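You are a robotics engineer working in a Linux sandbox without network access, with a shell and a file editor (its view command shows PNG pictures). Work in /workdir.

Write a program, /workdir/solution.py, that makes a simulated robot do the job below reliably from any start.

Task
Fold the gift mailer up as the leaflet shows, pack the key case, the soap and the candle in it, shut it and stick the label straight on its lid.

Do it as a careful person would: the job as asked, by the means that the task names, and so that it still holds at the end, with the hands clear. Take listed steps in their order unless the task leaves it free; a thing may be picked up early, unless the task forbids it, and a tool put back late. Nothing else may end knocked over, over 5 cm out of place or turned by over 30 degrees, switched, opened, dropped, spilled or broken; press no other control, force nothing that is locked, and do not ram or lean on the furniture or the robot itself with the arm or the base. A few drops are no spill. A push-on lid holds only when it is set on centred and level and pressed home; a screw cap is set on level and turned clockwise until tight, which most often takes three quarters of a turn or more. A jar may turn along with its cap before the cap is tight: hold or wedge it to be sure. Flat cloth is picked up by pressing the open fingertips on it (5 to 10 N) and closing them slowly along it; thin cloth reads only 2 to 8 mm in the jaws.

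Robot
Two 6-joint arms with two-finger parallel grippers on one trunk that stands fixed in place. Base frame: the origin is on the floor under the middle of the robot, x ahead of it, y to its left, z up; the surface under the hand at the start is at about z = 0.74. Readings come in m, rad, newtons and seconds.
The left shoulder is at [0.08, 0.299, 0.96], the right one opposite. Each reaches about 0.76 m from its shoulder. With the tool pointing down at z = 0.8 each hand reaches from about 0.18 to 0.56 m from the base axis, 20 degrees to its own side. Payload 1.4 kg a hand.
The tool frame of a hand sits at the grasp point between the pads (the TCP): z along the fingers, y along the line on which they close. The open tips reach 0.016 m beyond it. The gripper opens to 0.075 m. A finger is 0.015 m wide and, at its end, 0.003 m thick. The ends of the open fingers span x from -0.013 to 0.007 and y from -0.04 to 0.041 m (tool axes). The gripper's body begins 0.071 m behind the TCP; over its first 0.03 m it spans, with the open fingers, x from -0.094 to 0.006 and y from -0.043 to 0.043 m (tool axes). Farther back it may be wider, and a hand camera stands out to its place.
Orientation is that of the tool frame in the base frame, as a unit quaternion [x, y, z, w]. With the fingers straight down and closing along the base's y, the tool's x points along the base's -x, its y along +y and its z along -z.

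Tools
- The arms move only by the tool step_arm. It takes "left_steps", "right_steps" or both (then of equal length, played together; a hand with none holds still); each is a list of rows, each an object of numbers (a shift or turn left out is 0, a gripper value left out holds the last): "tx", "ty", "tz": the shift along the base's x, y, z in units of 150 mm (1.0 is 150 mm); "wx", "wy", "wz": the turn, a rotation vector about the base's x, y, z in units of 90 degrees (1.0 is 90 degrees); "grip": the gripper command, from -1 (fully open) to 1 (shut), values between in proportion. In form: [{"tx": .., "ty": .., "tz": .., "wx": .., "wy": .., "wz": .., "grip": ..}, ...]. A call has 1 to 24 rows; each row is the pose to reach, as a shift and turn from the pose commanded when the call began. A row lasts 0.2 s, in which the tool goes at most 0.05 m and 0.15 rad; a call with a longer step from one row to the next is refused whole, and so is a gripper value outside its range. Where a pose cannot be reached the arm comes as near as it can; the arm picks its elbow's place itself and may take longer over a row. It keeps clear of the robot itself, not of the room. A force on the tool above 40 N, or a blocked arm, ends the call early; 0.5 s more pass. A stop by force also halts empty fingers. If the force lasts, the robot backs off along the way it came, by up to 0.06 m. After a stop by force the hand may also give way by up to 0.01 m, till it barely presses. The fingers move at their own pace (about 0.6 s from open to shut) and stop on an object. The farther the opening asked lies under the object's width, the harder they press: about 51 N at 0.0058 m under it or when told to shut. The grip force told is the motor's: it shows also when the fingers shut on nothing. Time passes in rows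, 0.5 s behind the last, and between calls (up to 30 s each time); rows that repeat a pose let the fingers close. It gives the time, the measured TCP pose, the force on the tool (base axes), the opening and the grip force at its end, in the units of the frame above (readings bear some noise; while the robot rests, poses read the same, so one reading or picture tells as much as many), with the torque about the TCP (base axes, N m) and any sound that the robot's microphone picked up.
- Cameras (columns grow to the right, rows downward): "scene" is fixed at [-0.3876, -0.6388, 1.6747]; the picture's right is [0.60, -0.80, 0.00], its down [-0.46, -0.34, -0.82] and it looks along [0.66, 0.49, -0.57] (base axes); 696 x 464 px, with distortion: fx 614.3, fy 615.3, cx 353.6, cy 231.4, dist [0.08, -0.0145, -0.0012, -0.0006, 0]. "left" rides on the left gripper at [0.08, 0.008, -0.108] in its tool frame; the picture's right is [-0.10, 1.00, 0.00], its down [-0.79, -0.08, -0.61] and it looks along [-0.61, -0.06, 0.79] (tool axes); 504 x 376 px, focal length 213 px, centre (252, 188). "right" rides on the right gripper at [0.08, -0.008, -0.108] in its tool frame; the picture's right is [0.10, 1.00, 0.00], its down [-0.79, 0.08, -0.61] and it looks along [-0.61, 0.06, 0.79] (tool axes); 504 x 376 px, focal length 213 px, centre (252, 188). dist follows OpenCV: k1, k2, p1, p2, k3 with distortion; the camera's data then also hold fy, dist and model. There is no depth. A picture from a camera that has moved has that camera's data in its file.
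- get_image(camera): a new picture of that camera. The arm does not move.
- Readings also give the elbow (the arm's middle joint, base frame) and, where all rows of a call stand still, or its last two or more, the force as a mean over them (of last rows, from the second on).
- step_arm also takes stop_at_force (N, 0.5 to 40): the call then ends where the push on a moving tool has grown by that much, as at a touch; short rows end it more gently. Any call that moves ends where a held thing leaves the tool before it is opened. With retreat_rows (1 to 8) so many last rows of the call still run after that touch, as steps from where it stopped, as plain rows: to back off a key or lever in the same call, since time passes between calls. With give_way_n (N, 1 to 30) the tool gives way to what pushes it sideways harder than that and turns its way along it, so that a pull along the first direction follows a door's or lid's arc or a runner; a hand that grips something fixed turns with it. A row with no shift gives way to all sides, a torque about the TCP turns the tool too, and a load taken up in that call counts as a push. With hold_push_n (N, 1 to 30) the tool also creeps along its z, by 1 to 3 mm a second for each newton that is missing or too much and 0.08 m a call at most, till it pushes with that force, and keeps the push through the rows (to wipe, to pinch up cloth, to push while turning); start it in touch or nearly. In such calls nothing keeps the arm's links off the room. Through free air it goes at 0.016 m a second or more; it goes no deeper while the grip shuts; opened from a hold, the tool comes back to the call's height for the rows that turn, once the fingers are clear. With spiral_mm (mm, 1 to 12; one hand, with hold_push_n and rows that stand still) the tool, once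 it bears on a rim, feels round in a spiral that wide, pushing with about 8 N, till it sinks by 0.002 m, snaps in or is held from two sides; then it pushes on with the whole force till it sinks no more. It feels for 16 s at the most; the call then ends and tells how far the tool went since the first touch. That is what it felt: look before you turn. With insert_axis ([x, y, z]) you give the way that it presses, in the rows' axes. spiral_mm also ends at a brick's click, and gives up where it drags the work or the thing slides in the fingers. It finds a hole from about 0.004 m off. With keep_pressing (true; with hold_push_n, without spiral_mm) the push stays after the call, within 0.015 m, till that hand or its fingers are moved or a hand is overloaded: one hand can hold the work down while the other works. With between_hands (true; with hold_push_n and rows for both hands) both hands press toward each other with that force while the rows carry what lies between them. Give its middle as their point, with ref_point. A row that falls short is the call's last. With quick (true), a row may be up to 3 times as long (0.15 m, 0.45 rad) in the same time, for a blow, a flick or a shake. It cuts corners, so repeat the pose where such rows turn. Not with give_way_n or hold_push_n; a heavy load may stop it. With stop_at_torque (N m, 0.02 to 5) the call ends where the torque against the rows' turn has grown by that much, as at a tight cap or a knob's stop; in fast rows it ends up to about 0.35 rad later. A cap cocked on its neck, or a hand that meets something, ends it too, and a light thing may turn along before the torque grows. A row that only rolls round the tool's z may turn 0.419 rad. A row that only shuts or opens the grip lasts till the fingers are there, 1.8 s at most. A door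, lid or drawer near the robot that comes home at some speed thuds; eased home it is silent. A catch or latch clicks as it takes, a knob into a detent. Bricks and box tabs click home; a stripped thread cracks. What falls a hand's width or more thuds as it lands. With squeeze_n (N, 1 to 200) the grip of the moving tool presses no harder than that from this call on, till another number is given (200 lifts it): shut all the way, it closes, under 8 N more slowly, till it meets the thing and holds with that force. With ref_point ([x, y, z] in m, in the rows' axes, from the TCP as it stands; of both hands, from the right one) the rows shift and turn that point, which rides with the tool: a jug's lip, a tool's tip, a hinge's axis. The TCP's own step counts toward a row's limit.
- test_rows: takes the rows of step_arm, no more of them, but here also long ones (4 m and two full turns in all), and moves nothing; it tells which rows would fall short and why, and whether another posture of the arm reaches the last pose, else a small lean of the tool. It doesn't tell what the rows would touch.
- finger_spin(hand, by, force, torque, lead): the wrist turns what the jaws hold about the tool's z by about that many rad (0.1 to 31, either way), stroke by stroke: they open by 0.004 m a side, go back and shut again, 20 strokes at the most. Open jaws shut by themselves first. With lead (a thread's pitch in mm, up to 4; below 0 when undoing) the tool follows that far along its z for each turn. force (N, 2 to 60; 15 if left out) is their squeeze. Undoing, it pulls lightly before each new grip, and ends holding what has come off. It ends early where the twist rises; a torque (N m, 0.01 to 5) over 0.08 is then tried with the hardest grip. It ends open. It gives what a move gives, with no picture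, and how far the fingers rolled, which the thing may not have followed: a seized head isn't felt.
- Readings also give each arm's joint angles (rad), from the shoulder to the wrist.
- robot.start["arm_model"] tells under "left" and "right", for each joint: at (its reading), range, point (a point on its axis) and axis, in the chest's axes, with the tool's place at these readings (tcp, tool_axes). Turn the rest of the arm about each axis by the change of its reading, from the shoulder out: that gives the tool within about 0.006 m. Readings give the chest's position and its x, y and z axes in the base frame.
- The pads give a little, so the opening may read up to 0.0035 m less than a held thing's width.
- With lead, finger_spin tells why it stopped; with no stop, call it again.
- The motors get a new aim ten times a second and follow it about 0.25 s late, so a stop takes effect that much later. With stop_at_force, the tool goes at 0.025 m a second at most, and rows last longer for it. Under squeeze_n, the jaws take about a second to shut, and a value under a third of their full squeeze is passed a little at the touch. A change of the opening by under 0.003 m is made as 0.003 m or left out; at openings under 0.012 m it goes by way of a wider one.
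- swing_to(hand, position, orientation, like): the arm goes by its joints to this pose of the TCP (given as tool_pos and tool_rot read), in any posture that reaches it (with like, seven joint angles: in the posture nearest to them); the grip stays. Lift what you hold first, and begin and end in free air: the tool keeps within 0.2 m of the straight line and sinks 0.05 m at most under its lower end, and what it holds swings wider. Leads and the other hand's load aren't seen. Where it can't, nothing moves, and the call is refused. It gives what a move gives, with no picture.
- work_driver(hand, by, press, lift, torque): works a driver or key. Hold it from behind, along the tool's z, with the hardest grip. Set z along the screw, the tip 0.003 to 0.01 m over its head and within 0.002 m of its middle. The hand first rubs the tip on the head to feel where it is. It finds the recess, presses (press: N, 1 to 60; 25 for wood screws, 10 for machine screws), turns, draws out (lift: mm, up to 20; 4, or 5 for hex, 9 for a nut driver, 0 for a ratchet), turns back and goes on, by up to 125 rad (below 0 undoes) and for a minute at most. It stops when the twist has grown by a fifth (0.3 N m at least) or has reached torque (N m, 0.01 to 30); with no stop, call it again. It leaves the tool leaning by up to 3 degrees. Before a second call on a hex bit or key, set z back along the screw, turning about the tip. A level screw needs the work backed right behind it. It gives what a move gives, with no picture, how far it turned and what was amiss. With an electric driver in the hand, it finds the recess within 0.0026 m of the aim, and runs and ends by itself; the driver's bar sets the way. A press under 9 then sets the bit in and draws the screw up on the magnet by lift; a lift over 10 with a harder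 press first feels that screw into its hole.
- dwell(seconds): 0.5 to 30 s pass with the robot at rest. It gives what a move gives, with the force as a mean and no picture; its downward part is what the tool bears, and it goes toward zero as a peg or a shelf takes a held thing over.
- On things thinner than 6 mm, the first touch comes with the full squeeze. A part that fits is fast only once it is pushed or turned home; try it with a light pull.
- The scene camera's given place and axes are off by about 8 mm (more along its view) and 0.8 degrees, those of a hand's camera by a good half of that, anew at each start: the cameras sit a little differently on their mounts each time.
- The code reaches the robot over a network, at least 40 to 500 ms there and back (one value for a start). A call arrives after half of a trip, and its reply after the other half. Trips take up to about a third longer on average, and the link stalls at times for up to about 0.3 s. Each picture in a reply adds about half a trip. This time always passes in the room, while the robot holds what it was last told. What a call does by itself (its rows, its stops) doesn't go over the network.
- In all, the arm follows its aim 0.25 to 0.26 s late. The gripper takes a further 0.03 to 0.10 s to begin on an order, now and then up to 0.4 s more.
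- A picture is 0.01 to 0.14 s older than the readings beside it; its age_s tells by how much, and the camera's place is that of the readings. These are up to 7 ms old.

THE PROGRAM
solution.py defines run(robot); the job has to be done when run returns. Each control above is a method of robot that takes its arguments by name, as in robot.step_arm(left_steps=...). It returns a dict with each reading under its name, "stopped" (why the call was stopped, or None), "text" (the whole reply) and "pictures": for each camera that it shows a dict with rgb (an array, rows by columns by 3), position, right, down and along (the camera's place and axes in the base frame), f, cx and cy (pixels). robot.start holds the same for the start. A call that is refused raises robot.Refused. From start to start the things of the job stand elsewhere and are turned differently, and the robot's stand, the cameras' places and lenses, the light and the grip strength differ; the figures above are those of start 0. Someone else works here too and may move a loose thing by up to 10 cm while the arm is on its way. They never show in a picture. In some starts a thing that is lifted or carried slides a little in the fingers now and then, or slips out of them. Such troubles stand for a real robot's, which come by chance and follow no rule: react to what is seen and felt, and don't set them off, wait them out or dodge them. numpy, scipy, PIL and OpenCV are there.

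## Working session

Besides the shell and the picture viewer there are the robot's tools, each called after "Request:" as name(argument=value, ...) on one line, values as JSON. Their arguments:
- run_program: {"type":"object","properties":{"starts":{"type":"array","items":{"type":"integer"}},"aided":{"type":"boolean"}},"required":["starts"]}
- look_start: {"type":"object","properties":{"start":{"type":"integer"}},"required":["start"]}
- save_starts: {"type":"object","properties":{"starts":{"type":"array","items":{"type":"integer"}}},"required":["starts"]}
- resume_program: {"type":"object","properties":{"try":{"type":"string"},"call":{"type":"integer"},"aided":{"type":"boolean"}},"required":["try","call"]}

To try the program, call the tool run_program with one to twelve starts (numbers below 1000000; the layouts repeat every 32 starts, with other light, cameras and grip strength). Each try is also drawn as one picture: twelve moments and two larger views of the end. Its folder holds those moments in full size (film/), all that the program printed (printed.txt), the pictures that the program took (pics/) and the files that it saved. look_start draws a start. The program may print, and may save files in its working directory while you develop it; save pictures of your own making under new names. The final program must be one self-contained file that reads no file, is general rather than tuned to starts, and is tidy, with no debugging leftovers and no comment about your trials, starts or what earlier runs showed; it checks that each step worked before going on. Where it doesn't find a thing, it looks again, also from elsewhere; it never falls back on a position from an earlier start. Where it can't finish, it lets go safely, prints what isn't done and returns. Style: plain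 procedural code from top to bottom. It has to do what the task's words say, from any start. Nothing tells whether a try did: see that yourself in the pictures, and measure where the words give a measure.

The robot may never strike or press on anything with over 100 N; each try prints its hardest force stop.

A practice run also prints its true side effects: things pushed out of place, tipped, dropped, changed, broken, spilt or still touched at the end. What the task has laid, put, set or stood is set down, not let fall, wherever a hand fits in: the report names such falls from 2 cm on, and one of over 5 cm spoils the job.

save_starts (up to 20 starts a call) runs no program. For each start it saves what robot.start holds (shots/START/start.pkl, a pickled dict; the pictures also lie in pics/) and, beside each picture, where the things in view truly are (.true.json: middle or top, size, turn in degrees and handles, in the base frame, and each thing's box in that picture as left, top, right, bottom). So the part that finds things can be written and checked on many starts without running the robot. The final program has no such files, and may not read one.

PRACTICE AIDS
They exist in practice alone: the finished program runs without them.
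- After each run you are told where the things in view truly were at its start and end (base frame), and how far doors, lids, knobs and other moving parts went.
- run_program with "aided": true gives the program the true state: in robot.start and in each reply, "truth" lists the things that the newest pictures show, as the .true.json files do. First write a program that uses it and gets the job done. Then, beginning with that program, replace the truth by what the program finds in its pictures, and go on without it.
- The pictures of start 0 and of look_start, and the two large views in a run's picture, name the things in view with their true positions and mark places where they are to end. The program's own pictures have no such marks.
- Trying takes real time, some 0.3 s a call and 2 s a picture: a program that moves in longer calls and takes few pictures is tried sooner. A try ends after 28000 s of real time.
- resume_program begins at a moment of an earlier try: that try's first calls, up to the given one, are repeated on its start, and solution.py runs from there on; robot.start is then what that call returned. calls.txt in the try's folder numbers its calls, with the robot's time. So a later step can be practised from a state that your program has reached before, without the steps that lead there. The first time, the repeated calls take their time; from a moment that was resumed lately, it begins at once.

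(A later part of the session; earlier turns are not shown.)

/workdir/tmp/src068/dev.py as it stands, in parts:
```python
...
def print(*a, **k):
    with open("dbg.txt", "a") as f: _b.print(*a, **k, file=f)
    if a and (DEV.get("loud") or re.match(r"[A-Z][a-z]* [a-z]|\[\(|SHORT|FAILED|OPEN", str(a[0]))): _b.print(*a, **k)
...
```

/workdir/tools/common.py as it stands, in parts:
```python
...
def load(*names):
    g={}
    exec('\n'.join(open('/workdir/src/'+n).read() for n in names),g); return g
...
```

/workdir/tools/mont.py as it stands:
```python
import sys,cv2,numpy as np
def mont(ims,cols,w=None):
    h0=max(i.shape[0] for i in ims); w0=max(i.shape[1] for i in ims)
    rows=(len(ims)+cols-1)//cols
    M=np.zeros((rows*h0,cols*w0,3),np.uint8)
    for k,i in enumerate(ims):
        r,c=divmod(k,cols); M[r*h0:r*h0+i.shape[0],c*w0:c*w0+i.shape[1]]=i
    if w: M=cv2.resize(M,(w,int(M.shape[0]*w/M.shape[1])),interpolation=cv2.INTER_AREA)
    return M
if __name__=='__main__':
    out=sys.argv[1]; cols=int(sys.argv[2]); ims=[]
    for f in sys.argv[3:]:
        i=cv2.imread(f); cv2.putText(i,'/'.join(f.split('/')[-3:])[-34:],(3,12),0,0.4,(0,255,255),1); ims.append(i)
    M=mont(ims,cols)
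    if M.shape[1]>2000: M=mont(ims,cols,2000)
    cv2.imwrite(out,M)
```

View /workdir/runs/068_start181/film.png

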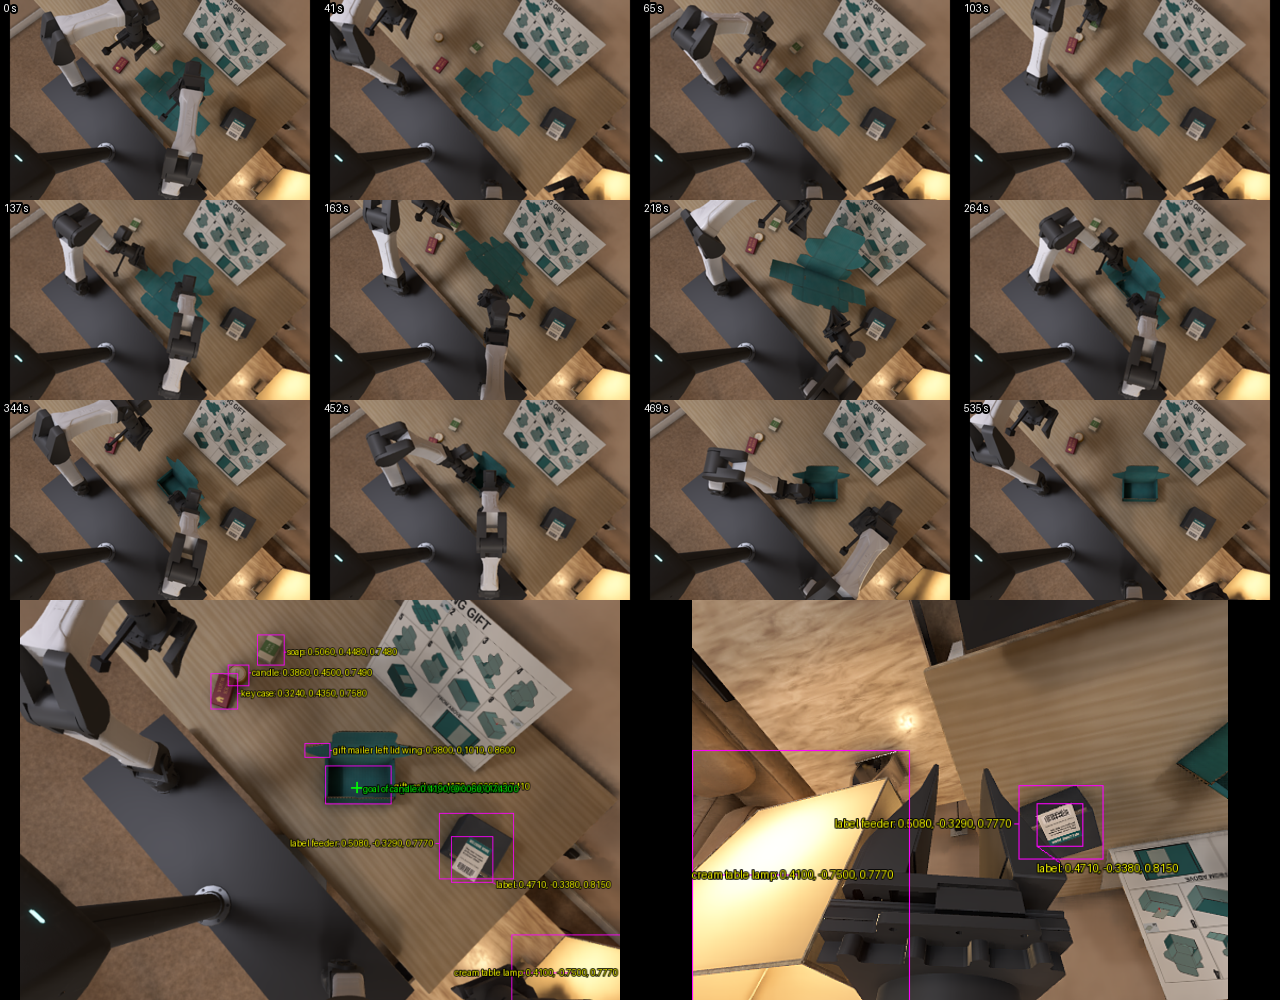

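```bash
cd /workdir; python3 - <<'E'
import pickle,numpy as np
LOG,M,n0=pickle.load(open('runs/068_start181/log.pkl','rb'))
for i,(n,r,c,x) in enumerate(LOG[:60]):
    if not r: continue
    t={k['name']:k for k in r.get('truth',[]) or []}
    k=t.get('key case')
    print(i+1,n,c or '',np.round(r['left_tool_pos'],3) if 'left_tool_pos' in r else '', r.get('left_opening'), (r.get('stopped') or '')[:110], k and (np.round(k['centre'],3),k.get('tilt'),k.get('yaw')), r.get('heard'))
E
sed -n 1,240p src/c.py
```

```text
1 step_arm  [0.22  0.45  0.997] 0.0749  (array([0.286, 0.32 , 0.748]), 0, 12.0) None
2 get_image scene  None  (array([0.286, 0.32 , 0.748]), 0, 12.0) None
3 step_arm  [0.394 0.082 0.907] 0.0749  (array([0.286, 0.32 , 0.748]), 0, 12.0) None
4 get_image left  None  (array([0.286, 0.32 , 0.748]), 0, 12.0) None
5 step_arm  [0.38  0.08  0.834] 0.0749  (array([0.286, 0.32 , 0.748]), 0, 12.0) None
6 get_image left  None  (array([0.286, 0.32 , 0.748]), 0, 12.0) None
7 step_arm  [0.392 0.053 0.845] 0.0749  (array([0.286, 0.32 , 0.748]), 0, 12.0) None
8 get_image left  None  (array([0.286, 0.32 , 0.748]), 0, 12.0) None
9 step_arm  [0.22  0.45  0.996] 0.0749  (array([0.286, 0.32 , 0.748]), 0, 12.0) None
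10 step_arm  [0.22  0.451 0.996] 0.0749  (array([0.286, 0.32 , 0.748]), 0, 12.0) None
11 get_image right  None  (array([0.286, 0.32 , 0.748]), 0, 12.0) None
12 step_arm  [0.22  0.451 0.996] 0.0749  (array([0.286, 0.32 , 0.748]), 0, 12.0) None
13 get_image right  None  (array([0.286, 0.32 , 0.748]), 0, 12.0) None
14 step_arm  [0.22  0.451 0.996] 0.0749  (array([0.286, 0.32 , 0.748]), 0, 12.0) None
15 get_image right  None  (array([0.286, 0.32 , 0.748]), 0, 12.0) None
16 step_arm  [0.22  0.451 0.996] 0.0749  (array([0.286, 0.32 , 0.748]), 0, 12.0) None
17 get_image left  None  (array([0.286, 0.32 , 0.748]), 0, 12.0) None
18 step_arm  [0.22  0.451 0.996] 0.0749  (array([0.286, 0.32 , 0.748]), 0, 12.0) None
19 get_image right  None  (array([0.286, 0.32 , 0.748]), 0, 12.0) None
20 step_arm  [0.22  0.451 0.996] 0.0749  (array([0.286, 0.32 , 0.748]), 0, 12.0) None
21 get_image left  None  (array([0.286, 0.32 , 0.748]), 0, 12.0) None
22 step_arm  [0.288 0.324 0.833] 0.0749  (array([0.286, 0.32 , 0.748]), 0, 12.0) None
23 get_image left  None  (array([0.286, 0.32 , 0.748]), 0, 12.0) None
24 step_arm  [0.294 0.326 0.785] 0.0749  (array([0.286, 0.32 , 0.748]), 0, 12.0) None
25 get_image left  None  (array([0.286, 0.32 , 0.748]), 0, 12.0) None
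26 step_arm  [0.294 0.326 0.762] 0.0749  (array([0.286, 0.32 , 0.748]), 0, 12.0) None
27 step_arm  [0.294 0.326 0.762] 0.0475  (array([0.285, 0.322, 0.749]), 0, 13.0) None
28 step_arm  [0.293 0.327 0.794] 0.0358 stopped in row 3 (left hand): the held thing left the tool; the commanded pose is now the measured one (array([0.29 , 0.324, 0.748]), 0, 15.0) None
29 step_arm  [0.294 0.327 0.794] 0.0  (array([0.29 , 0.324, 0.748]), 0, 15.0) None
30 step_arm  [0.294 0.326 0.794] 0.0746  (array([0.29 , 0.324, 0.748]), 0, 15.0) None
31 step_arm  [0.293 0.326 0.832] 0.0746  (array([0.29 , 0.324, 0.748]), 0, 15.0) None
32 step_arm  [0.294 0.327 0.833] 0.0746  (array([0.29 , 0.324, 0.748]), 0, 15.0) None
33 get_image left  None  (array([0.29 , 0.324, 0.748]), 0, 15.0) None
34 step_arm  [0.296 0.329 0.784] 0.0746  (array([0.29 , 0.324, 0.748]), 0, 15.0) None
35 get_image left  None  (array([0.29 , 0.324, 0.748]), 0, 15.0) None
36 step_arm  [0.296 0.328 0.762] 0.0746  (array([0.29 , 0.324, 0.748]), 0, 15.0) None
37 step_arm  [0.296 0.328 0.762] 0.0473  (array([0.29 , 0.324, 0.749]), 0, 15.0) None
38 step_arm  [0.296 0.328 0.793] 0.0473  (array([0.29 , 0.324, 0.779]), 0, 15.0) None
39 step_arm  [0.334 0.485 0.793] 0.0168 stopped in row 9 (left hand): the held thing left the tool; the commanded pose is now the measured one (array([0.324, 0.435, 0.758]), 13, 28.0) None
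40 step_arm  [0.357 0.572 0.795] 0.0  (array([0.324, 0.435, 0.758]), 13, 28.0) None
41 get_image left  None  (array([0.324, 0.435, 0.758]), 13, 28.0) None
42 step_arm  [0.495 0.261 0.836] 0.0749  (array([0.324, 0.435, 0.758]), 13, 28.0) None
43 get_image left  None  (array([0.324, 0.435, 0.758]), 13, 28.0) None
44 step_arm  [0.503 0.261 0.788] 0.0749  (array([0.324, 0.435, 0.758]), 13, 28.0) None
45 get_image left  None  (array([0.324, 0.435, 0.758]), 13, 28.0) None
46 step_arm  [0.503 0.26  0.767] 0.0749  (array([0.324, 0.435, 0.758]), 13, 28.0) None
47 step_arm  [0.503 0.262 0.765] 0.0749  (array([0.324, 0.435, 0.758]), 13, 28.0) None
48 step_arm  [0.503 0.261 0.765] 0.0454  (array([0.324, 0.435, 0.758]), 13, 28.0) None
49 step_arm  [0.503 0.26  0.797] 0.0454  (array([0.324, 0.435, 0.758]), 13, 28.0) None
50 step_arm  [0.505 0.451 0.798] 0.0454  (array([0.324, 0.435, 0.758]), 13, 28.0) None
51 step_arm  [0.504 0.452 0.77 ] 0.0454  (array([0.324, 0.435, 0.758]), 13, 28.0) None
52 step_arm  [0.504 0.451 0.77 ] 0.0454  (array([0.324, 0.435, 0.758]), 13, 28.0) None
53 step_arm  [0.504 0.451 0.769] 0.0454  (array([0.324, 0.435, 0.758]), 13, 28.0) None
54 step_arm  [0.505 0.451 0.767] 0.0454  (array([0.324, 0.435, 0.758]), 13, 28.0) None
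55 step_arm  [0.505 0.451 0.765] 0.0504  (array([0.324, 0.435, 0.758]), 13, 28.0) None
56 step_arm  [0.504 0.451 0.863] 0.0302  (array([0.324, 0.435, 0.758]), 13, 28.0) None
57 step_arm  [0.437 0.262 0.947] 0.0302  (array([0.324, 0.435, 0.758]), 13, 28.0) None
58 get_image scene  None  (array([0.324, 0.435, 0.758]), 13, 28.0) None
59 get_image left  None  (array([0.324, 0.435, 0.758]), 13, 28.0) None
60 get_image right  None  (array([0.324, 0.435, 0.758]), 13, 28.0) None

# ---------------------------------------------------------------- moving and looking

class Trouble(Exception):
    """A step did not work."""


class Dropped(Trouble):
    """The mailer has slipped out of a hand."""


state = {"robot": None, "now": None, "aim": {}, "jaws": {LEFT: 75, RIGHT: 75}, "adrift": {},
         "holders": [], "heard": "", "gifts": {}, "slipped": []}


def begin(robot):
    state["robot"], state["now"] = robot, robot.start
    for s, word in NAME.items():
        state["aim"][s] = reading(s)
        belief["mount"][s] = inv(reading(s)) @ given_camera(robot.start["pictures"][word])


def reading(s):
    now = state["now"]
    return pose(now[NAME[s] + "_tool_pos"], Rotation.from_quat(now[NAME[s] + "_tool_rot"]).as_matrix())


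def where(s):
    return true_tool(s, inverse(s, reading(s)))


def aimed(s):
    return true_tool(s, inverse(s, state["aim"][s]))


def opening(s):
    return 1000 * state["now"][NAME[s] + "_opening"]


def force(s):
    return np.array(state["now"][NAME[s] + "_wrist_force"])


def tip(T):
    return apply(T, TIP)


def raised(T, mm):
    return offset(0, 0, mm) @ T


def backed(T, mm):
    return T @ offset(0, 0, -mm)


def hand(s, at, cam, lean=0, tilt=0, point=(1, 0, 16)):
    """The pose that puts a point of the hand at a place (both mm), told for the right hand and mirrored for the left.

    The camera's side faces the azimuth cam; the hand leans toward that side, then tilts toward its -y finger.
    """
    R = frame(-EZ, rot(EZ, cam) @ EX) @ rot(EX, tilt) @ rot(EY, -lean)
    return np.diag([s, 1, 1, 1]) @ pose((np.array(at) - R @ point) / 1000, R) @ np.diag([1, s, 1, 1])


def command_for(s, T):
    q = motor_angles(s, T)
    if q is None or (q < Q_LOW - 0.15).any() or (q > Q_HIGH + 0.15).any():
        raise Trouble(f"the {NAME[s]} hand cannot reach {np.round(tip(T), 2)}")
    return forward(s, np.clip(q, Q_LOW, Q_HIGH))[0]


def row(s, command, jaws):
    now = state["aim"][s]
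    shift = (command[:3, 3] - now[:3, 3]) / 0.15
    turn = Rotation.from_matrix(command[:3, :3] @ now[:3, :3].T).as_rotvec() / (np.pi / 2)
    values = [*shift, *turn, np.clip(1 - jaws / 37.5, -1, 1)]
    return dict(zip(("tx", "ty", "tz", "wx", "wy", "wz", "grip"), map(float, values)))


def order(control, **arguments):
    try:
        state["now"] = getattr(state["robot"], control)(**arguments)
    except state["robot"].Refused as why:
        raise Trouble(f"the robot refused a move ({why})")
    state["heard"] += str(state["now"].get("heard", ""))
    return state["now"]


def play(paths, **options):
    """Run equally long lists of (command, opening), one for each hand that moves."""
    hitches = 0
    while next(iter(paths.values())):
        reply = order("step_arm", **{NAME[s] + "_steps": [row(s, *step) for step in path[:24]] for s, path in paths.items()}, **options)
        ended = re.search(r"row (\d+)", reply["text"]) if reply["stopped"] else re.search(r"out of reach.*?row (\d+)", reply["text"])
        done, missing = min(int(ended.group(1)) if ended else 24, len(next(iter(paths.values())))), 0
        for s, path in paths.items():
            before, (state["aim"][s], state["jaws"][s]) = path[done - 2][0] if done > 1 else state["aim"][s], path[done - 1]
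            short = re.search(NAME[s] + r" hand out of reach.*?short by ([\d.]+) m and ([\d.]+) rad", reply["text"])
            if short:
                shares = np.array(short.groups(), float) / np.add(distance(before, state["aim"][s]), (0.001, 0.004))
                state["aim"][s], state["adrift"][s] = between(state["aim"][s], before, min(shares.max(), 1)), True
                missing = max(missing, float(short.group(1)))
        paths = {s: path[done:] for s, path in paths.items()}
        goals = {s: path[0][0] if path else state["aim"][s] for s, path in paths.items()}
        if reply["stopped"]:
            jolt = all(distance(reading(s), state["aim"][s])[0] < 0.012 and np.linalg.norm(force(s)) < 12 for s in NAME)
            state["aim"], state["adrift"] = {s: reading(s) for s in NAME}, {}
            if "left the tool" not in reply["stopped"] and (hitches or not jolt):
                raise Trouble(reply["stopped"])
        holders = [s for s in state["holders"] if state["jaws"][s] == 0]
        state["holders"] = [s for s in holders if opening(s) > 1]
        if state["holders"] != holders:
            raise Dropped("the mailer slipped out of the fingers")
        hitches += bool(ended)
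        if missing > 0.009 or hitches > 8:
            raise Trouble("an arm cannot get to where it is needed")
        if reply["stopped"] or (ended and next(iter(paths.values()))):
            paths = {s: [(between(state["aim"][s], goals[s], t), state["jaws"][s]) for t in (0.3, 0.6)] + path for s, path in paths.items()}


def move(ways, step=30, turn=7, **options):
    """Move the hands in step through waypoints, each a pose or (pose, opening), in rows of so many mm and degrees."""
    at = {s: (aimed(s), state["jaws"][s]) for s in ways}
    paths = {s: [] for s in ways}
    for k in range(max(map(len, ways.values()))):
        to = {s: way[min(k, len(way) - 1)] for s, way in ways.items()}
        to = {s: w if isinstance(w, tuple) else (w, at[s][1]) for s, w in to.items()}
        far, wide = np.max([distance(at[s][0], to[s][0]) for s in ways], 0)
        n = max(1, int(np.ceil(max(1000 * far / step, np.degrees(wide) / turn))))
        for s in ways:
            paths[s] += [(command_for(s, between(at[s][0], to[s][0], t)), at[s][1] + t * (to[s][1] - at[s][1]))
                         for t in np.arange(1, n + 1) / n]
        at = to
    play(paths, **options)


def go(s, *way, **options):
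    move({s: way}, **options)


def travel(s, *way, jaws=None):
    """Go through free air by the joints, which never asks for a posture that the arm cannot take."""
    q, path = inverse(s, state["aim"][s]), []
    for T in way:
        goal = inverse(s, command_for(s, T))
        fine = [forward(s, q + t * (goal - q))[0] for t in np.linspace(0, 1, 9)]
        far, wide = 8 * np.max([distance(A, B) for A, B in zip(fine, fine[1:])], 0)
        n = max(1, int(np.ceil(max(far / 0.04, wide / 0.135))))
        path += [(forward(s, q + t * (goal - q))[0], state["jaws"][s] if jaws is None else jaws) for t in np.arange(1, n + 1) / n]
        q = goal
    play({s: path})
    if state["adrift"].get(s) or distance(reading(s), state["aim"][s])[0] > 0.012:
        resync(s, way[-1])


def set_jaws(s, mm, **options):
    play({s: [(state["aim"][s], mm)]}, **options)


def wait(seconds):
    order("dwell", seconds=seconds)


def resync(s, T):
    """Go to T by an absolute command, after a call in which the robot has shifted the command by itself."""
    C = command_for(s, T)
    order("swing_to", hand=NAME[s], position=C[:3, 3].tolist(), orientation=Rotation.from_matrix(C[:3, :3]).as_quat().tolist())
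    state["aim"][s], state["adrift"][s] = C, False


def settle(s, T, times=2):
    """Correct the command until the fingertips stand where T has them, in spite of the joints' friction."""
    for _ in range(times):
        miss = tip(T) - tip(where(s))
        if np.linalg.norm(miss) > 0.001:
            go(s, pose(0.9 * miss) @ aimed(s))


def steer(goals, **options):
    """Take hands that work against a load to their (pose, opening), by keeping the command ahead by the present lag."""
    lags = {s: np.clip(tip(aimed(s)) - tip(where(s)), -0.028, 0.028) for s in goals}
    move({s: [(pose(lags[s]) @ T, gap)] for s, (T, gap) in goals.items()}, step=7, turn=4, **options)


def feel_down(s, depth, push=4):
    """Lower the hand in small steps until something bears it."""
    for _ in range(int(depth / 3) + 1):
        go(s, raised(aimed(s), -3))
        if tip(where(s))[2] - tip(aimed(s))[2] > 0.002 and force(s)[2] > push:
            return True
    return False


def grip_card(s):
    """Shut the jaws.  True if they hold one layer of card."""
    set_jaws(s, 0)
    if 1.2 < opening(s) < 4.5:
        state["holders"].append(s)
    return s in state["holders"]


def in_jaws(s, name):
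    """Tell the filter that this panel lies flat between the pads of a hand."""
    q, x = inverse(s, reading(s)), belief["x"]

    def miss(x):
        G = inv(box(x) @ panel_poses(bends(x))[name]) @ true_tool(s, q, x)
        return np.array([apply(G, (0, 0, 0.008))[2] - CARD / 2, G[2, 0], G[2, 2]])
    kalman(np.stack([miss(x + e) - miss(x) for e in 1e-5 * np.eye(len(x))], 1) / 1e-5, -miss(x), np.diag([0.001, 0.03, 0.04]) ** 2)


def picture(source):
    name = NAME.get(source, source)
    return prepare(source, state["robot"].get_image(camera=name)["pictures"][name], state["now"])


def look(*sources):
    """Update the belief about the mailer from these cameras; True if any of them saw it as expected."""
    return max(fit_box(picture(source)) for source in sources) > 0


def find_box(*sources):
    """Look at the mailer where it stands free, and search for it if it is not where it was.  Gives the share of its outline that fits."""
    expect_box(box(), 3, 2)
    pics = [picture(source) for source in sources]
    shares = [fit_box(pic) for pic in pics]
    if shares[-1] < 0.6:
        expect_box(match_box(pics), 8, 5)
        shares = [fit_box(pic) for pic in pics]
    if max(shares) < 0.55:
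        raise Trouble("the mailer is not to be seen as it should be")
    return np.mean(shares)
```

```bash
cd /workdir; cat tools/pics.py | head -30; python3 - <<'E'
import pickle,numpy as np
LOG,M,n0=pickle.load(open('runs/068_start181/log.pkl','rb'))
for i,(n,r,c,x) in enumerate(LOG):
    if not r or i<240: continue
    print(i+1,n[:4],c or '',np.round(r['left_tool_pos'],3) if 'left_tool_pos' in r else '', end=' | ')
E
```

```text
import sys,pickle,cv2,glob
sys.path.insert(0,'/workdir/tools')
from mont import mont
# usage: pics.py RUN cols scale [crop x0,y0,x1,y1|-] idx...   (idx into the run's pictures, or cN = call number; none = all)
L,M,n0=pickle.load(open(sorted(glob.glob(f'/workdir/runs/{sys.argv[1]}*'))[0]+'/log.pkl','rb'));cols=int(sys.argv[2]);sc=float(sys.argv[3]);crop=sys.argv[4]
ims=[];by={}
for i,e in enumerate(L):
    if e[0]=='get_image':
        im=cv2.convertScaleAbs(e[1]['pictures'][e[2]]['rgb'][...,::-1],alpha=1.3).copy();x0=y0=0
        if crop!='-': x0,y0,x1,y1=map(int,crop.split(','));im=im[y0:y1,x0:x1]
        elif e[2]=='scene' and len([k for k in L if k[2] in('left','right')]): x0,y0=96,44;im=im[44:420,96:600]
        im=cv2.resize(im,None,fx=sc,fy=sc,interpolation=cv2.INTER_CUBIC if sc>1 else cv2.INTER_AREA)
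        if e[3] and e[3][0]:
            for p,f,fr in zip(*e[3][0][:3]): cv2.circle(im,(int((p[0]-x0+.5)*8*sc-4),int((p[1]-y0+.5)*8*sc-4)),6,(0,255,0) if f else (0,0,255) if fr else (255,0,255),-1,cv2.LINE_AA,3)
        cv2.putText(im,f'{len(ims)}:{n0+i+1} {e[2][0]}'+(' %.2f'%e[3][1] if e[3] else ''),(3,12),0,0.45,(0,255,255),1);by['c%d'%(n0+i+1)]=im;ims.append(im)
print(len(ims),'pictures')
if sys.argv[5:]: ims=[by[k] if k[0]=='c' else ims[int(k)] for k in sys.argv[5:]]
cv2.imwrite('/workdir/tmp/m.png',mont(ims,cols))
241 get_ left  | 242 step  [0.315 0.451 0.832] | 243 get_ left  | 244 step  [0.333 0.449 0.784] | 245 get_ left  | 246 step  [0.333 0.449 0.784] | 247 step  [0.332 0.449 0.831] | 248 step  [0.333 0.449 0.833] | 249 get_ left  | 250 step  [0.333 0.447 0.785] | 251 get_ left  | 252 step  [0.333 0.447 0.785] | 253 step  [0.333 0.447 0.831] | 254 step  [0.333 0.446 0.832] | 255 get_ left  | 256 step  [0.335 0.448 0.785] | 257 get_ left  | 258 step  [0.335 0.448 0.785] | 259 step  [0.334 0.448 0.832] | 260 step  [0.335 0.449 0.834] | 261 get_ left  | 262 step  [0.333 0.448 0.786] | 263 get_ left  | 264 step  [0.332 0.448 0.786] | 265 step  [0.332 0.449 0.832] | 266 step  [0.333 0.449 0.832] | 267 get_ left  | 268 step  [0.332 0.448 0.786] | 269 get_ left  | 270 step  [0.332 0.448 0.785] | 271 step  [0.331 0.448 0.831] | 272 step  [0.333 0.448 0.833] | 273 get_ left  | 274 step  [0.335 0.449 0.785] | 275 get_ left  | 276 step  [0.334 0.449 0.785] | 277 step  [0.334 0.449 0.831] | 278 step  [0.335 0.449 0.833] | 279 get_ left  | 280 step  [0.334 0.449 0.786] | 281 get_ left  | 282 step  [0.334 0.449 0.786] | 283 step  [0.333 0.448 0.832] | 284 step  [0.325 0.443 0.974] | 285 step  [0.226 0.454 0.993] | 286 step  [0.226 0.454 0.993] | 
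```

```bash
cd /workdir; python3 tools/pics.py 068_start181 3 0.8 - c241 c243 c245 c255 c257 c263
```

```text
60 pictures
```

View /workdir/tmp/m.png

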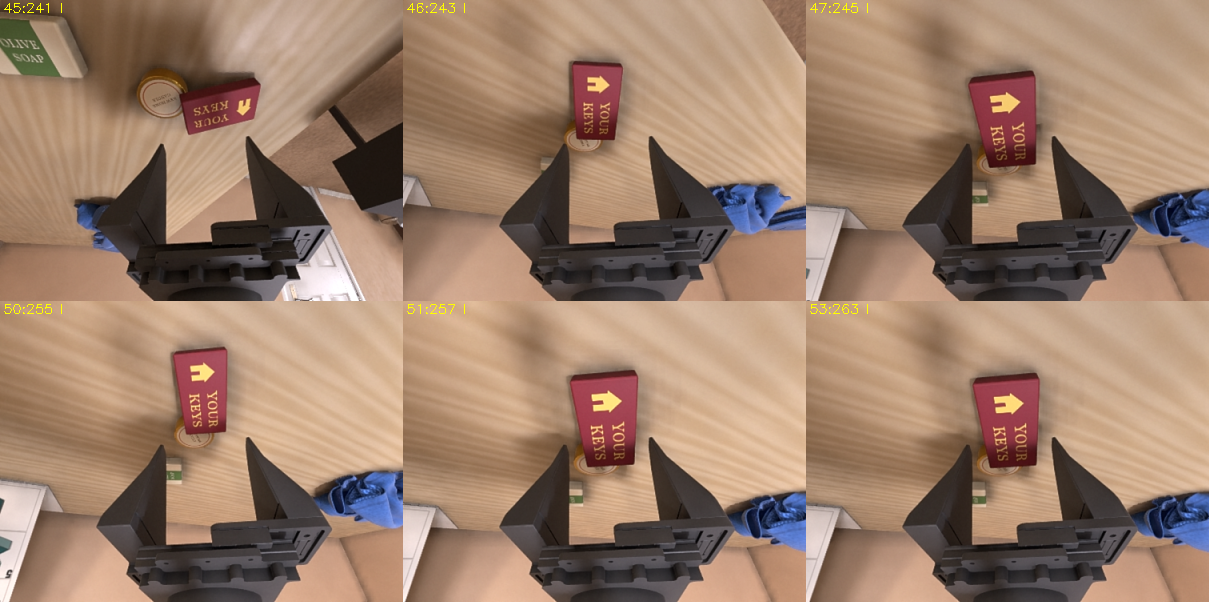

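```bash
cd /workdir; cat src/e.py
```

```text
def shifted(T, x, y, z):
    """A pose moved by so many mm along the mailer's axes."""
    return pose(box()[:3, :3] @ (x, y, z) / 1000) @ T


def front_grip(s):
    return hand(s, (50, -51.5, 49), 0, 42, 0)


def expect_standing(s, mm=4, deg=2):
    """The mailer lies on the table, with its front wall in this hand."""
    expect_held(s, "front", state["grip"], mm, deg, True)


def inspect(s):
    """Look at the mailer from its side.  Gives the hand's picture."""
    travel(s, away(s))
    look("scene")
    pic = picture(s)
    fit_box(pic)
    return pic


def nudge_back_wall(s):
    """Push the standing lid forward from behind, so that the back wall comes to rest as upright as its crease lets it."""
    def at(x, y, z):
        return box() @ hand(s, (x, y - bends()["lid"], z), -160, -33, -20)
    go(s, at(175, 45, 110), at(175, 128, 118), at(108, 128, 118), at(108, 75, 125))
    go(s, at(108, 44, 125), at(108, 68, 125), step=8)
    go(s, at(175, 65, 150))


def fold_ear(s, e, loose):
    """Push the front (e = -1) or back (e = 1) ear round until it lies on its wall, from where it springs back to a right angle."""
    B = box()

    def push(deg, r=None, up=0):
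        (sn, cs), r = sincos(deg), r or 35 + (e > 0) * np.interp(deg, (-10, 40, 80, 110), (0, 6, 5, 0))
        x, y, edge = 85 + r * cs + 3 * sn, e * (51.5 - r * sn + 3 * cs), (4, 0, 15)
        if e < 0:
            return B @ hand(s, (x, y, 37 + up), -160, *(np.interp(deg, (80, 150), v) for v in ((-36, -41), (-26, 7))), edge)
        # The back wall gives way: start low on its ear, and follow the wall as it leans back.
        at = x, y, np.interp(deg, (20, 80), (15, 35)) + up
        first, last = hand(s, at, -90, -4, -50, edge), hand(s, at, -160, -22, np.interp(deg, (100, 170), (-48, -53)), edge)
        wall = about((0, 51.5, 0), -EX, np.interp(deg, (60, 170), (2, 22 if loose else 7)))
        return B @ wall @ between(first, last, np.clip((deg - 20) / 80, 0, 1))
    travel(s, push(5, 85, 45 if e < 0 else 25), jaws=0)
    go(s, push(-20, 72, 5), push(-32 - 8 * e, 52), *[push(deg) for deg in range(-20 - 10 * (e + 1), 181, 20)], step=10)
    ang(NAME[s] + (" back ear" if e > 0 else " front ear"))  #D
    wait(2)
    go(s, *[push(deg, 35) for deg in (150, 120, 100)], shifted(push(100, 35), 70 * s, 0, 15), step=15)


def ear_stands(pic, name):
    """Whether the brown cut edge on top of an ear shows between teal faces, at about a right angle to its wall."""
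    rim = RIM[(RIM_PANEL == list(PANELS).index(name)) & (abs(RIM[:, :2]) > (0.095, 0.103)).all(1)]
    ridges = []
    for deg in range(84, 126, 2):
        T = panel(PANELS[name][0]) @ bend(name, deg)
        uv, normals = across(pic, camera(pic), apply(T, np.c_[rim[:, :2], np.full(len(rim), CARD / 2)]), rim[:, 2:4] @ T[:3, :2].T)
        before, edge, beyond = (sample(pic["teal"], uv + k * normals, 0) for k in (-2.5, 0, 2.5))
        ridges.append(np.mean(np.minimum(before, beyond) - edge))
    print("%.0f@%d" % (100 * max(ridges), 84 + 2 * np.argmax(ridges)), end=" ")  #D
    return max(ridges) > 0.025


def fold_ears(s, loose):
    """Fold both ears of a side in.  The back wall is loose until the first side is finished."""
    ears = {-1: NAME[s] + " front ear", 1: NAME[s] + " back ear"}
    unfolded = list(ears)
    for _ in range(4):
        for e in unfolded:
            fold_ear(s, e, loose)
            expect_bend(ears[e], 96, 3)
        if loose:
            nudge_back_wall(s)
            expect_bend("back", 88, 6)
        expect_standing(-s)
        pic = inspect(s)
        unfolded = [e for e in ears if not ear_stands(pic, ears[e])]
        tell("ears")  #D
        if not unfolded and bends()["back"] > 82:
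            return
    raise Trouble(f"the {NAME[s]} ears do not stand in" if unfolded else "the back wall does not stand upright")


def press_top(s, middle):
    """Press the inner edge of a double wall's top down, which seats its tab fully and wedges the ears."""
    T = box() @ hand(s, (middle - 2, -5, 77), -90, 35)
    travel(s, raised(T, 22))
    go(s, (raised(T, 18), 0), T)
    settle(s, T)
    feel_down(s, 18, 12)
    go(s, raised(T, 25))


def shows_card(pic, places):
    uv = project(pic, camera(pic), apply(box(), np.array(places) / 1000))
    return np.mean(sample(pic["teal"], uv, 0) > 0.12) > 0.4


def wall_stands(pic, s):
    """Whether the table shows right beside a side wall, where that would hang if it had sprung open."""
    return not shows_card(pic, [(s * x, y, 45) for x in (118, 123, 128) for y in (-30, -15, 0, 15, 30)])


def roll_side(s, loose):
    """Raise a side flap, roll it over the ears between the open fingers, pinch it and press its tab home."""
    B, word = box(), NAME[s]

    def jaws(x, z, tilt, lean, gap, y=-2):
        return B @ hand(s, (x, y, z), -90, lean, -tilt, (1, -gap / 2, 16)), gap

    def lifted(y, z, front):
        return B @ offset(0, y, z) @ bend("front", front if loose else max(min(front, 89), 86)) @ state["grip"]
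    # The mailer is lifted level, lest its lid drag a loose back wall over backward.
    move({s: [jaws(275, 170, 30, 15, 0), jaws(275, 150, 35, 15, 0, 20), jaws(265, 85, 45, 15, 0, 45)],
          -s: [lifted(30, 4, 65), lifted(50, 12, 43), lifted(60, 110, 40)]})
    go(s, jaws(203, 82, 48, 15, 0, 45), step=20)
    move({s: [jaws(200, 40, 50, 22, 0, 40), jaws(192, 56, 50, 26, 0, 22), jaws(184, 72, 50, 30, 0)],
          -s: [lifted(50, 12, 43), lifted(30, 4, 65), lifted(0, 4, 93)]}, step=10, turn=3)
    settle(-s, lifted(0, 4, 93))
    feel_down(-s, 9)
    go(s, jaws(150, 92, 50, 30, 0), jaws(160, 55, 50, 32, 55), step=12)
    go(s, jaws(140, 42, 50, 35, 60), jaws(115, 44, 50, 35, 60), jaws(91, 50, 50, 35, 60), step=8)
    ang(word + " outer", word + " top", word + " inner", "front", "back")  #D
    go(s, jaws(91, 48, 35, 40, 60), jaws(91, 48, 5, 40, 60), step=10, turn=4)
    state["heard"] = ""
    go(s, jaws(90, 42, 0, 42, 45, 5), jaws(90, 32, 0, 40, 40, 15), jaws(90, 22, 0, 36, 32, 22), step=5)
    go(s, *[jaws(90, 17, 0, 35, gap, 22) for gap in (28, 24, 20, 16, 13)], step=2)
    for squeeze in (7, 7.9, 7.9, 12):
        # Only a light pinch lets the fingers drag the inner wall down past the ears.
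        go(s, jaws(85, 17, 0, 35, 0, 22), squeeze_n=squeeze)
        print("P%.1f/%.0f" % (opening(s), state["now"][word + "_grip_force"]), end="")  #D
        middle = abs(1000 * apply(inv(B), tip(where(s)))[0])
        for z in range(13, -12, -3):
            if "click" in state["heard"] or force(s)[2] > 18 or opening(s) > 10.5:
                break
            go(s, jaws(85, z, 0, 35, 0, 22), step=2)
        ang(word + " top", "front", "back"); print("%.0fN" % force(s)[2], end=" ")  #D
        if "click" in state["heard"]:
            break
        if opening(s) > 10.5:
            set_jaws(s, 0, squeeze_n=25)
        go(s, jaws(92, 17, 0, 35, 14, 22), squeeze_n=200)
    go(s, jaws(101, 18, -6, 35, 28, 22), squeeze_n=200)
    feel_down(s, 24, 15)
    ang(word + " top"); print("%.0fN" % force(s)[2], end=" ")  #D
    go(s, jaws(99, 22, 0, 35, 28, 22), jaws(99, 90, 0, 45, 28, 0))
    if "click" not in state["heard"]:
        press_top(s, middle)
        ang(word + " top")  #D


def take_front(s):
    for _ in range(3):
        G = panel("front") @ inv(bend("front", 90)) @ front_grip(s)
        travel(s, raised(backed(G, 60), 110), backed(G, 60), jaws=26)
        go(s, backed(G, 35), G)
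        settle(s, G)
        if grip_card(s):
            in_jaws(s, "front")
            state["grip"] = holding(s, "front")
            return
        let_go(s)
        travel(s, away(s))
        find_box("scene", s)
    raise Trouble("the front wall could not be gripped")


def let_go(s):
    set_jaws(s, 22)
    go(s, backed(aimed(s), 45), raised(backed(aimed(s), 60), 130))


def find_dropped(s):
    """Find the mailer after it has slipped out of this hand."""
    expect_box(pose(tip(where(s)) - tip(panel("front") @ state["grip"])) @ box(), 8, 4)
    let_go(s)
    for k in NAME:
        travel(k, away(k))
    if find_box(LEFT, RIGHT) < 0.7:
        raise Trouble("the mailer has fallen over")
    tell("found")  #D


def slide(s, B):
    """Move the mailer to B by its front wall, which stays in this hand."""
    for _ in range(3):
        if s not in state["holders"]:
            take_front(s)
        H = B @ inv(box()) @ aimed(s)
        try:
            go(s, raised(aimed(s), 3), raised(H, 3), H, step=15, turn=4)
            expect_standing(s)
            inspect(-s)
            tell("slid")  #D
            return
        except Dropped:
            find_dropped(s)
    raise Trouble("the mailer keeps slipping out of the fingers")


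def fold_side(s, loose):
    B, word = box(), NAME[s]
    fold_ears(s, loose)
    for _ in range(4):
        try:
            roll_side(s, loose)
            for part, deg, spread in (("outer", 89.7, 0.4), ("top", 90, 1), ("inner", 90, 1), ("front ear", 90, 1), ("back ear", 90, 1)):
                expect_bend(f"{word} {part}", deg, spread)
            expect_standing(-s)
            if wall_stands(inspect(s), s) and "click" in state["heard"]:
                tell("rolled")  #D
                return
            tell("OPEN")  #D
            for part, deg in (("outer", 45), ("top", 40), ("inner", 60)):
                expect_bend(f"{word} {part}", deg, 15)
            expect_standing(-s)
            inspect(s)
        except Dropped:
            go(s, shifted(aimed(s), 70 * s, 0, 0), shifted(aimed(s), 80 * s, 0, 70))
            expect_bend(word + " outer", bends()[word + " outer"], 10)
            find_dropped(-s)
            slide(-s, B)
        if loose:
            nudge_back_wall(s)
    raise Trouble(f"the {word} wall springs open")


def fold_box():
    take_blank()
    y = max(-0.02, feeder_edge() + 0.255)
    lay_down(on_table(0.387, y, -92 + 70 * y))
    mark("laid")  #D
    fold_side(LEFT, True)
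    mark("rolled")  #D
    take_front(LEFT)
    let_go(RIGHT)
    travel(RIGHT, parked(RIGHT))
    slide(LEFT, on_table(0.38, max(0.04, feeder_edge() + 0.325), -86))
    fold_side(RIGHT, False)
    mark("rolled2")  #D
```

```bash
cd /workdir; cat src/h.py; cat tmp/s16.py
```

```text
# ---------------------------------------------------------------- the label

FEEDER_HEIGHT = 75
LABEL_PLACE = offset(19.5, 0, 71.5)
PINCHED = 24
# How white the label's parts are, as half width, near end, far end (mm) and share: paper, address, bar code, heading.
LABEL_PRINT = ((30, -45, 27.5, 1), (25, -2, 20, 0.8), (22, -38, -20, 0.6), (26, 32, 41, 0.4))


def see_label(pic, L, span, turn, least=0.65, hidden=0):
    """The pose of the label in the plane of L, within span (mm) and turn (degrees) of it, or None.  Its near end may be hidden."""
    paper, C = cv2.GaussianBlur(pic["rgb"][..., ::2].min(2).astype(np.float32), (0, 0), 0.7), camera(pic)
    for cell, span, turns in ((2.5, span, np.arange(-turn, turn + 1, 5)), (0.7, 4, np.arange(-4, 4.1, 0.8))):
        n, m, cut = int(55 / cell), int(span / cell), int(hidden / cell)
        x, y = cell * np.mgrid[-n:n + 1, -n:n + 1]
        looks, scores = np.zeros(x.shape, np.float32), []
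        for half, near, far, white in LABEL_PRINT:
            looks += np.clip(0.5 + np.min([half - abs(x), y - near, far - y], 0) / (cell + 1), 0, 1) * (white - looks)
        x, y = cell / 1000 * np.mgrid[-n - m:n + m + 1, -n - m:n + m + 1]
        for deg in turns:
            seen = sample(paper, project(pic, C, apply(L @ about((0, 0, 0), EZ, deg), np.dstack([x, y, 0 * x]))), np.median(paper))
            seen += 0.5 * np.sin(1e3 * x)
            scores.append(cv2.matchTemplate(seen[:, cut:], looks[:, cut:], cv2.TM_CCOEFF_NORMED))
        k, i, j = np.unravel_index(np.argmax(scores), np.shape(scores))
        L = L @ about((0, 0, 0), EZ, turns[k]) @ offset(cell * (i - m), cell * (j - m), 0)
    pic["score"] = np.max(scores)  #D
    return L if np.max(scores) > least else None


def find_label():
    """Look for the label on its feeder, from more and more places."""
    for view in ((0.41, -0.33, 6, 0), None, (0.3, -0.33, -12, 0), (0.52, -0.33, 10, 0), (0.45, -0.3, 5, 75), (0.45, -0.36, 5, -75)):
        if view:
            travel(RIGHT, pointing((*view[:2], 0.98), 0, *view[2:]), jaws=75)
        L = see_label(picture(RIGHT if view else "scene"), raised(on_table(0.42, -0.33, -90), FEEDER_HEIGHT), 240, 50, 0.8)
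        if L is not None:
            state["label"] = L
            print("label", view, "%.2f %.2f" % (*L[:2, 3],))  #D
            return
    raise Trouble("the label is not to be seen")


def label_jaws(L, y, z, gap, slope, side, lean):
    """The right hand with its pads sloping down toward the label, and its lower fingertip y mm from the label's near end."""
    return L @ hand(RIGHT, (0, y - 45, z), 90 - 90 * side, lean, side * (90 - slope), (1, side * gap / 2, 16)), gap


def label_way(slope, side, lean):
    """The hand's way to a view of the label, under its free end, up into a pinch and off the feeder."""
    (sn, cs), gap = sincos(slope), min(75, 22 / sincos(slope)[1])
    way = [label_jaws(state["label"], *step, slope, side, lean) for step in (
        (25, 50, 75), (-8, 25, gap), (-6, -11 * sn - 2, gap), (11 * cs, -11 * sn - 2, gap), (15, 3, gap), (17, 5, 0), (25, 45, 0), (35, 95, 0))]
    return [(way[0][0] @ offset(-40, 0, 0), 75)] + way[1:]


def take_label():
    """Pinch the end of the label that stands out from its feeder, and peel it off.  Gives how the hand is turned to it."""
    options = [(slope, side, lean) for slope in (55, 45, 65, 72, 77) for side in (1, -1) for lean in (0, 15, -15, -30)]
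    for _ in range(5):
        stance = max(options, key=lambda o: min(0.12, *[slack(RIGHT, T) for T, _ in label_way(*o)]) - abs(o[2]) / 500)
        view = label_way(*stance)[0][0]
        travel(RIGHT, raised(view, 40), view, jaws=75)
        L = see_label(picture(RIGHT), state["label"], 30, 10)
        print(stance, L is not None and np.round(1000 * untwist(inv(state["label"]) @ L)[:2]), end=" ")  #D
        if L is None:
            find_label()
            continue
        state["label"] = L
        _, above, before, under, up, pinch, *off = label_way(*stance)
        go(RIGHT, above, before, step=12)
        settle(RIGHT, before[0])
        go(RIGHT, under, up, step=3)
        go(RIGHT, pinch, step=1.6)
        set_jaws(RIGHT, 0)
        lt("pinch", L)  #D
        go(RIGHT, *off, step=6)
        if see_label(picture("scene"), L, 8, 5, 0.8) is None:
            return stance[1:]
    raise Trouble("the label could not be taken off its feeder")


def over_label():
    return box() @ hand(LEFT, (-35, 60, 150), 0, 22)


def turn_box():
    """Push the shut mailer out and round, so that it faces the right arm."""
    for _ in range(4):
        B, turn, far = box(), -58 - yaw_of(box()), 1000 * (0.44 - box()[0, 3])
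        if abs(turn) < 12 and far < 20:
            return
        far = max(far, 25)
        x = np.clip(190 * turn / far, -65, 65)

        def push(x, y, z):
            return B @ hand(RIGHT, (x, y, z), 0, 10, 14)
        travel(RIGHT, push(x, -75, 130), jaws=0)
        go(RIGHT, push(x, -70, 30), step=20)
        go(RIGHT, push(x - 0.15 * far, 1.2 * far - 58, 30), step=8)
        go(RIGHT, push(x, 1.2 * far - 80, 30), push(x, 1.2 * far - 85, 130))
        expect_box(B @ offset(-0.25 * far, 0.9 * far, 0) @ about((0, 0, 0), EZ, x * far / 190), 20, 15)
        travel(RIGHT, away(RIGHT))
        find_box("scene", LEFT, RIGHT)
        tell("turned %.3f %.3f %.0f" % (*box()[:2, 3], yaw_of(box())))  #D
    raise Trouble("the mailer could not be turned toward the label")


def hanging(T, side, lean):
    """The plane of a label that droops from the pads of a hand at T."""
    return T @ inv(label_jaws(np.eye(4), PINCHED, 0, 0, 0, side, lean)[0]) @ about((0, PINCHED - 45, 0), -EX, 7)


def lay_label(side, lean):
    """Lay the label on the lid, far end first, and hold it down with a finger while the other hand lets go."""
    place, error = box() @ LABEL_PLACE, np.eye(4)

    def at(chord, z=0, back=0, gap=0):
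        sn, cs = sincos(chord)
        return label_jaws(place @ inv(error), 90 - (90 - PINCHED) * cs - back, (90 - PINCHED) * sn + z, gap, 30, side, lean)
    travel(LEFT, over_label(), jaws=75)
    find_box("scene", LEFT)
    place = box() @ LABEL_PLACE
    travel(RIGHT, at(37, 70, 30)[0])
    go(RIGHT, at(37, 12))
    settle(RIGHT, at(37, 12)[0])
    pic = picture(LEFT)
    fit_box(pic)
    place, L = box() @ LABEL_PLACE, hanging(where(RIGHT), side, lean)
    seen = see_label(pic, L, 15, 10, 0.55, 38)
    print("hover %.2f" % pic["score"], seen is not None and np.round(untwist(inv(L) @ seen) * np.repeat([1000, 57.3], 3))[[0, 1, 5]], end=" ")  #D
    if seen is None:
        return False
    error = inv(L) @ seen
    go(RIGHT, at(37, 6))
    settle(RIGHT, at(37, 6)[0])
    go(RIGHT, *[at(chord) for chord in (37, 30, 22, 14, 6, 3)], step=3)
    settle(RIGHT, at(3)[0])
    go(LEFT, (dab(0, 30, 30), 0))
    for y in (30, 12):
        go(LEFT, dab(0, y, 8), dab(0, y, 3), step=10)
        feel_down(LEFT, 12)
    go(RIGHT, at(3, 0, 0, 12), at(3, 0, 45, 12), step=2)
    go(RIGHT, shifted(aimed(RIGHT), 70, 0, 30))
    travel(RIGHT, away(RIGHT))
    return True


def dab(x, y, z):
    return box() @ LABEL_PLACE @ hand(LEFT, (x, y, z), 0, 30)


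def press_label():
    """Dab the label down all over, from its middle outward, as deep as the finger presses now."""
    depth = 1000 * apply(inv(box() @ LABEL_PLACE), tip(aimed(LEFT)))[2]
    places = [(x, y) for y in (0, -13, -26, -39, 13, 26, 39) for x in (0, -22, 22)]
    go(LEFT, raised(aimed(LEFT), 12), *[dab(x, y, depth + z) for x, y in places for z in (12, 0, 0, 12)], step=14)
    go(LEFT, dab(0, 30, 30), (over_label(), 75))


def stick_label():
    turn_box()
    for _ in range(3):
        if lay_label(*take_label()):
            break
    else:
        raise Trouble("the label is not in the fingers")
    press_label()
    find_box("scene", LEFT)
    L = see_label(picture(LEFT), box() @ LABEL_PLACE, 25, 15)
    if L is None:
        raise Trouble("the label is not to be seen on the lid")
    miss, askew = distance(box() @ LABEL_PLACE, L)
    print("seen %.0f %.0f" % (1000 * miss, np.degrees(askew)), end=" "); lt("end", box() @ LABEL_PLACE)  #D
    if miss > 0.01 or askew > 0.1:
        raise Trouble("the label does not sit straight in its place")
import sys,glob; sys.path.insert(0,'/workdir/tools')
from common import *
import builtins
g=load('a.py','b.py','c.py','d.py','dev.py');globals().update({k:v for k,v in g.items() if not k.startswith('__')});print=builtins.print
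for run in sorted(glob.glob('/workdir/runs/067_start*')):
    L,M,n0=pickle.load(open(run+'/log.pkl','rb'))
    if 'shut' not in M: continue
    n,(st,b,dv)=M['shut'];belief.update(b); n-=n0
    k=[i for i in range(n-6,n) if L[i][0]=='get_image'][-4:]
    last=[L[i][1] for i in range(k[0]) if 'time' in L[i][1]][-1]
    out=[]
    for i in k[2:]:
        s=-1 if L[i][2]=='left' else 1
        pic=prepare(s,L[i][1]['pictures'][L[i][2]],last)
        for z in (76,80,84,90,100):
            P=np.array([(-90*s,y,z) for y in (-40,-30,-20,-10)])/1000
            out.append('%d'%np.sum(sample(pic["teal"],project(pic,camera(pic),apply(box(),P)),0)>0.12))
        out.append('|')
    print(run[-12:],' '.join(out),['%.2f'%L[i][3][1] for i in k[:2] if L[i][3]])
```

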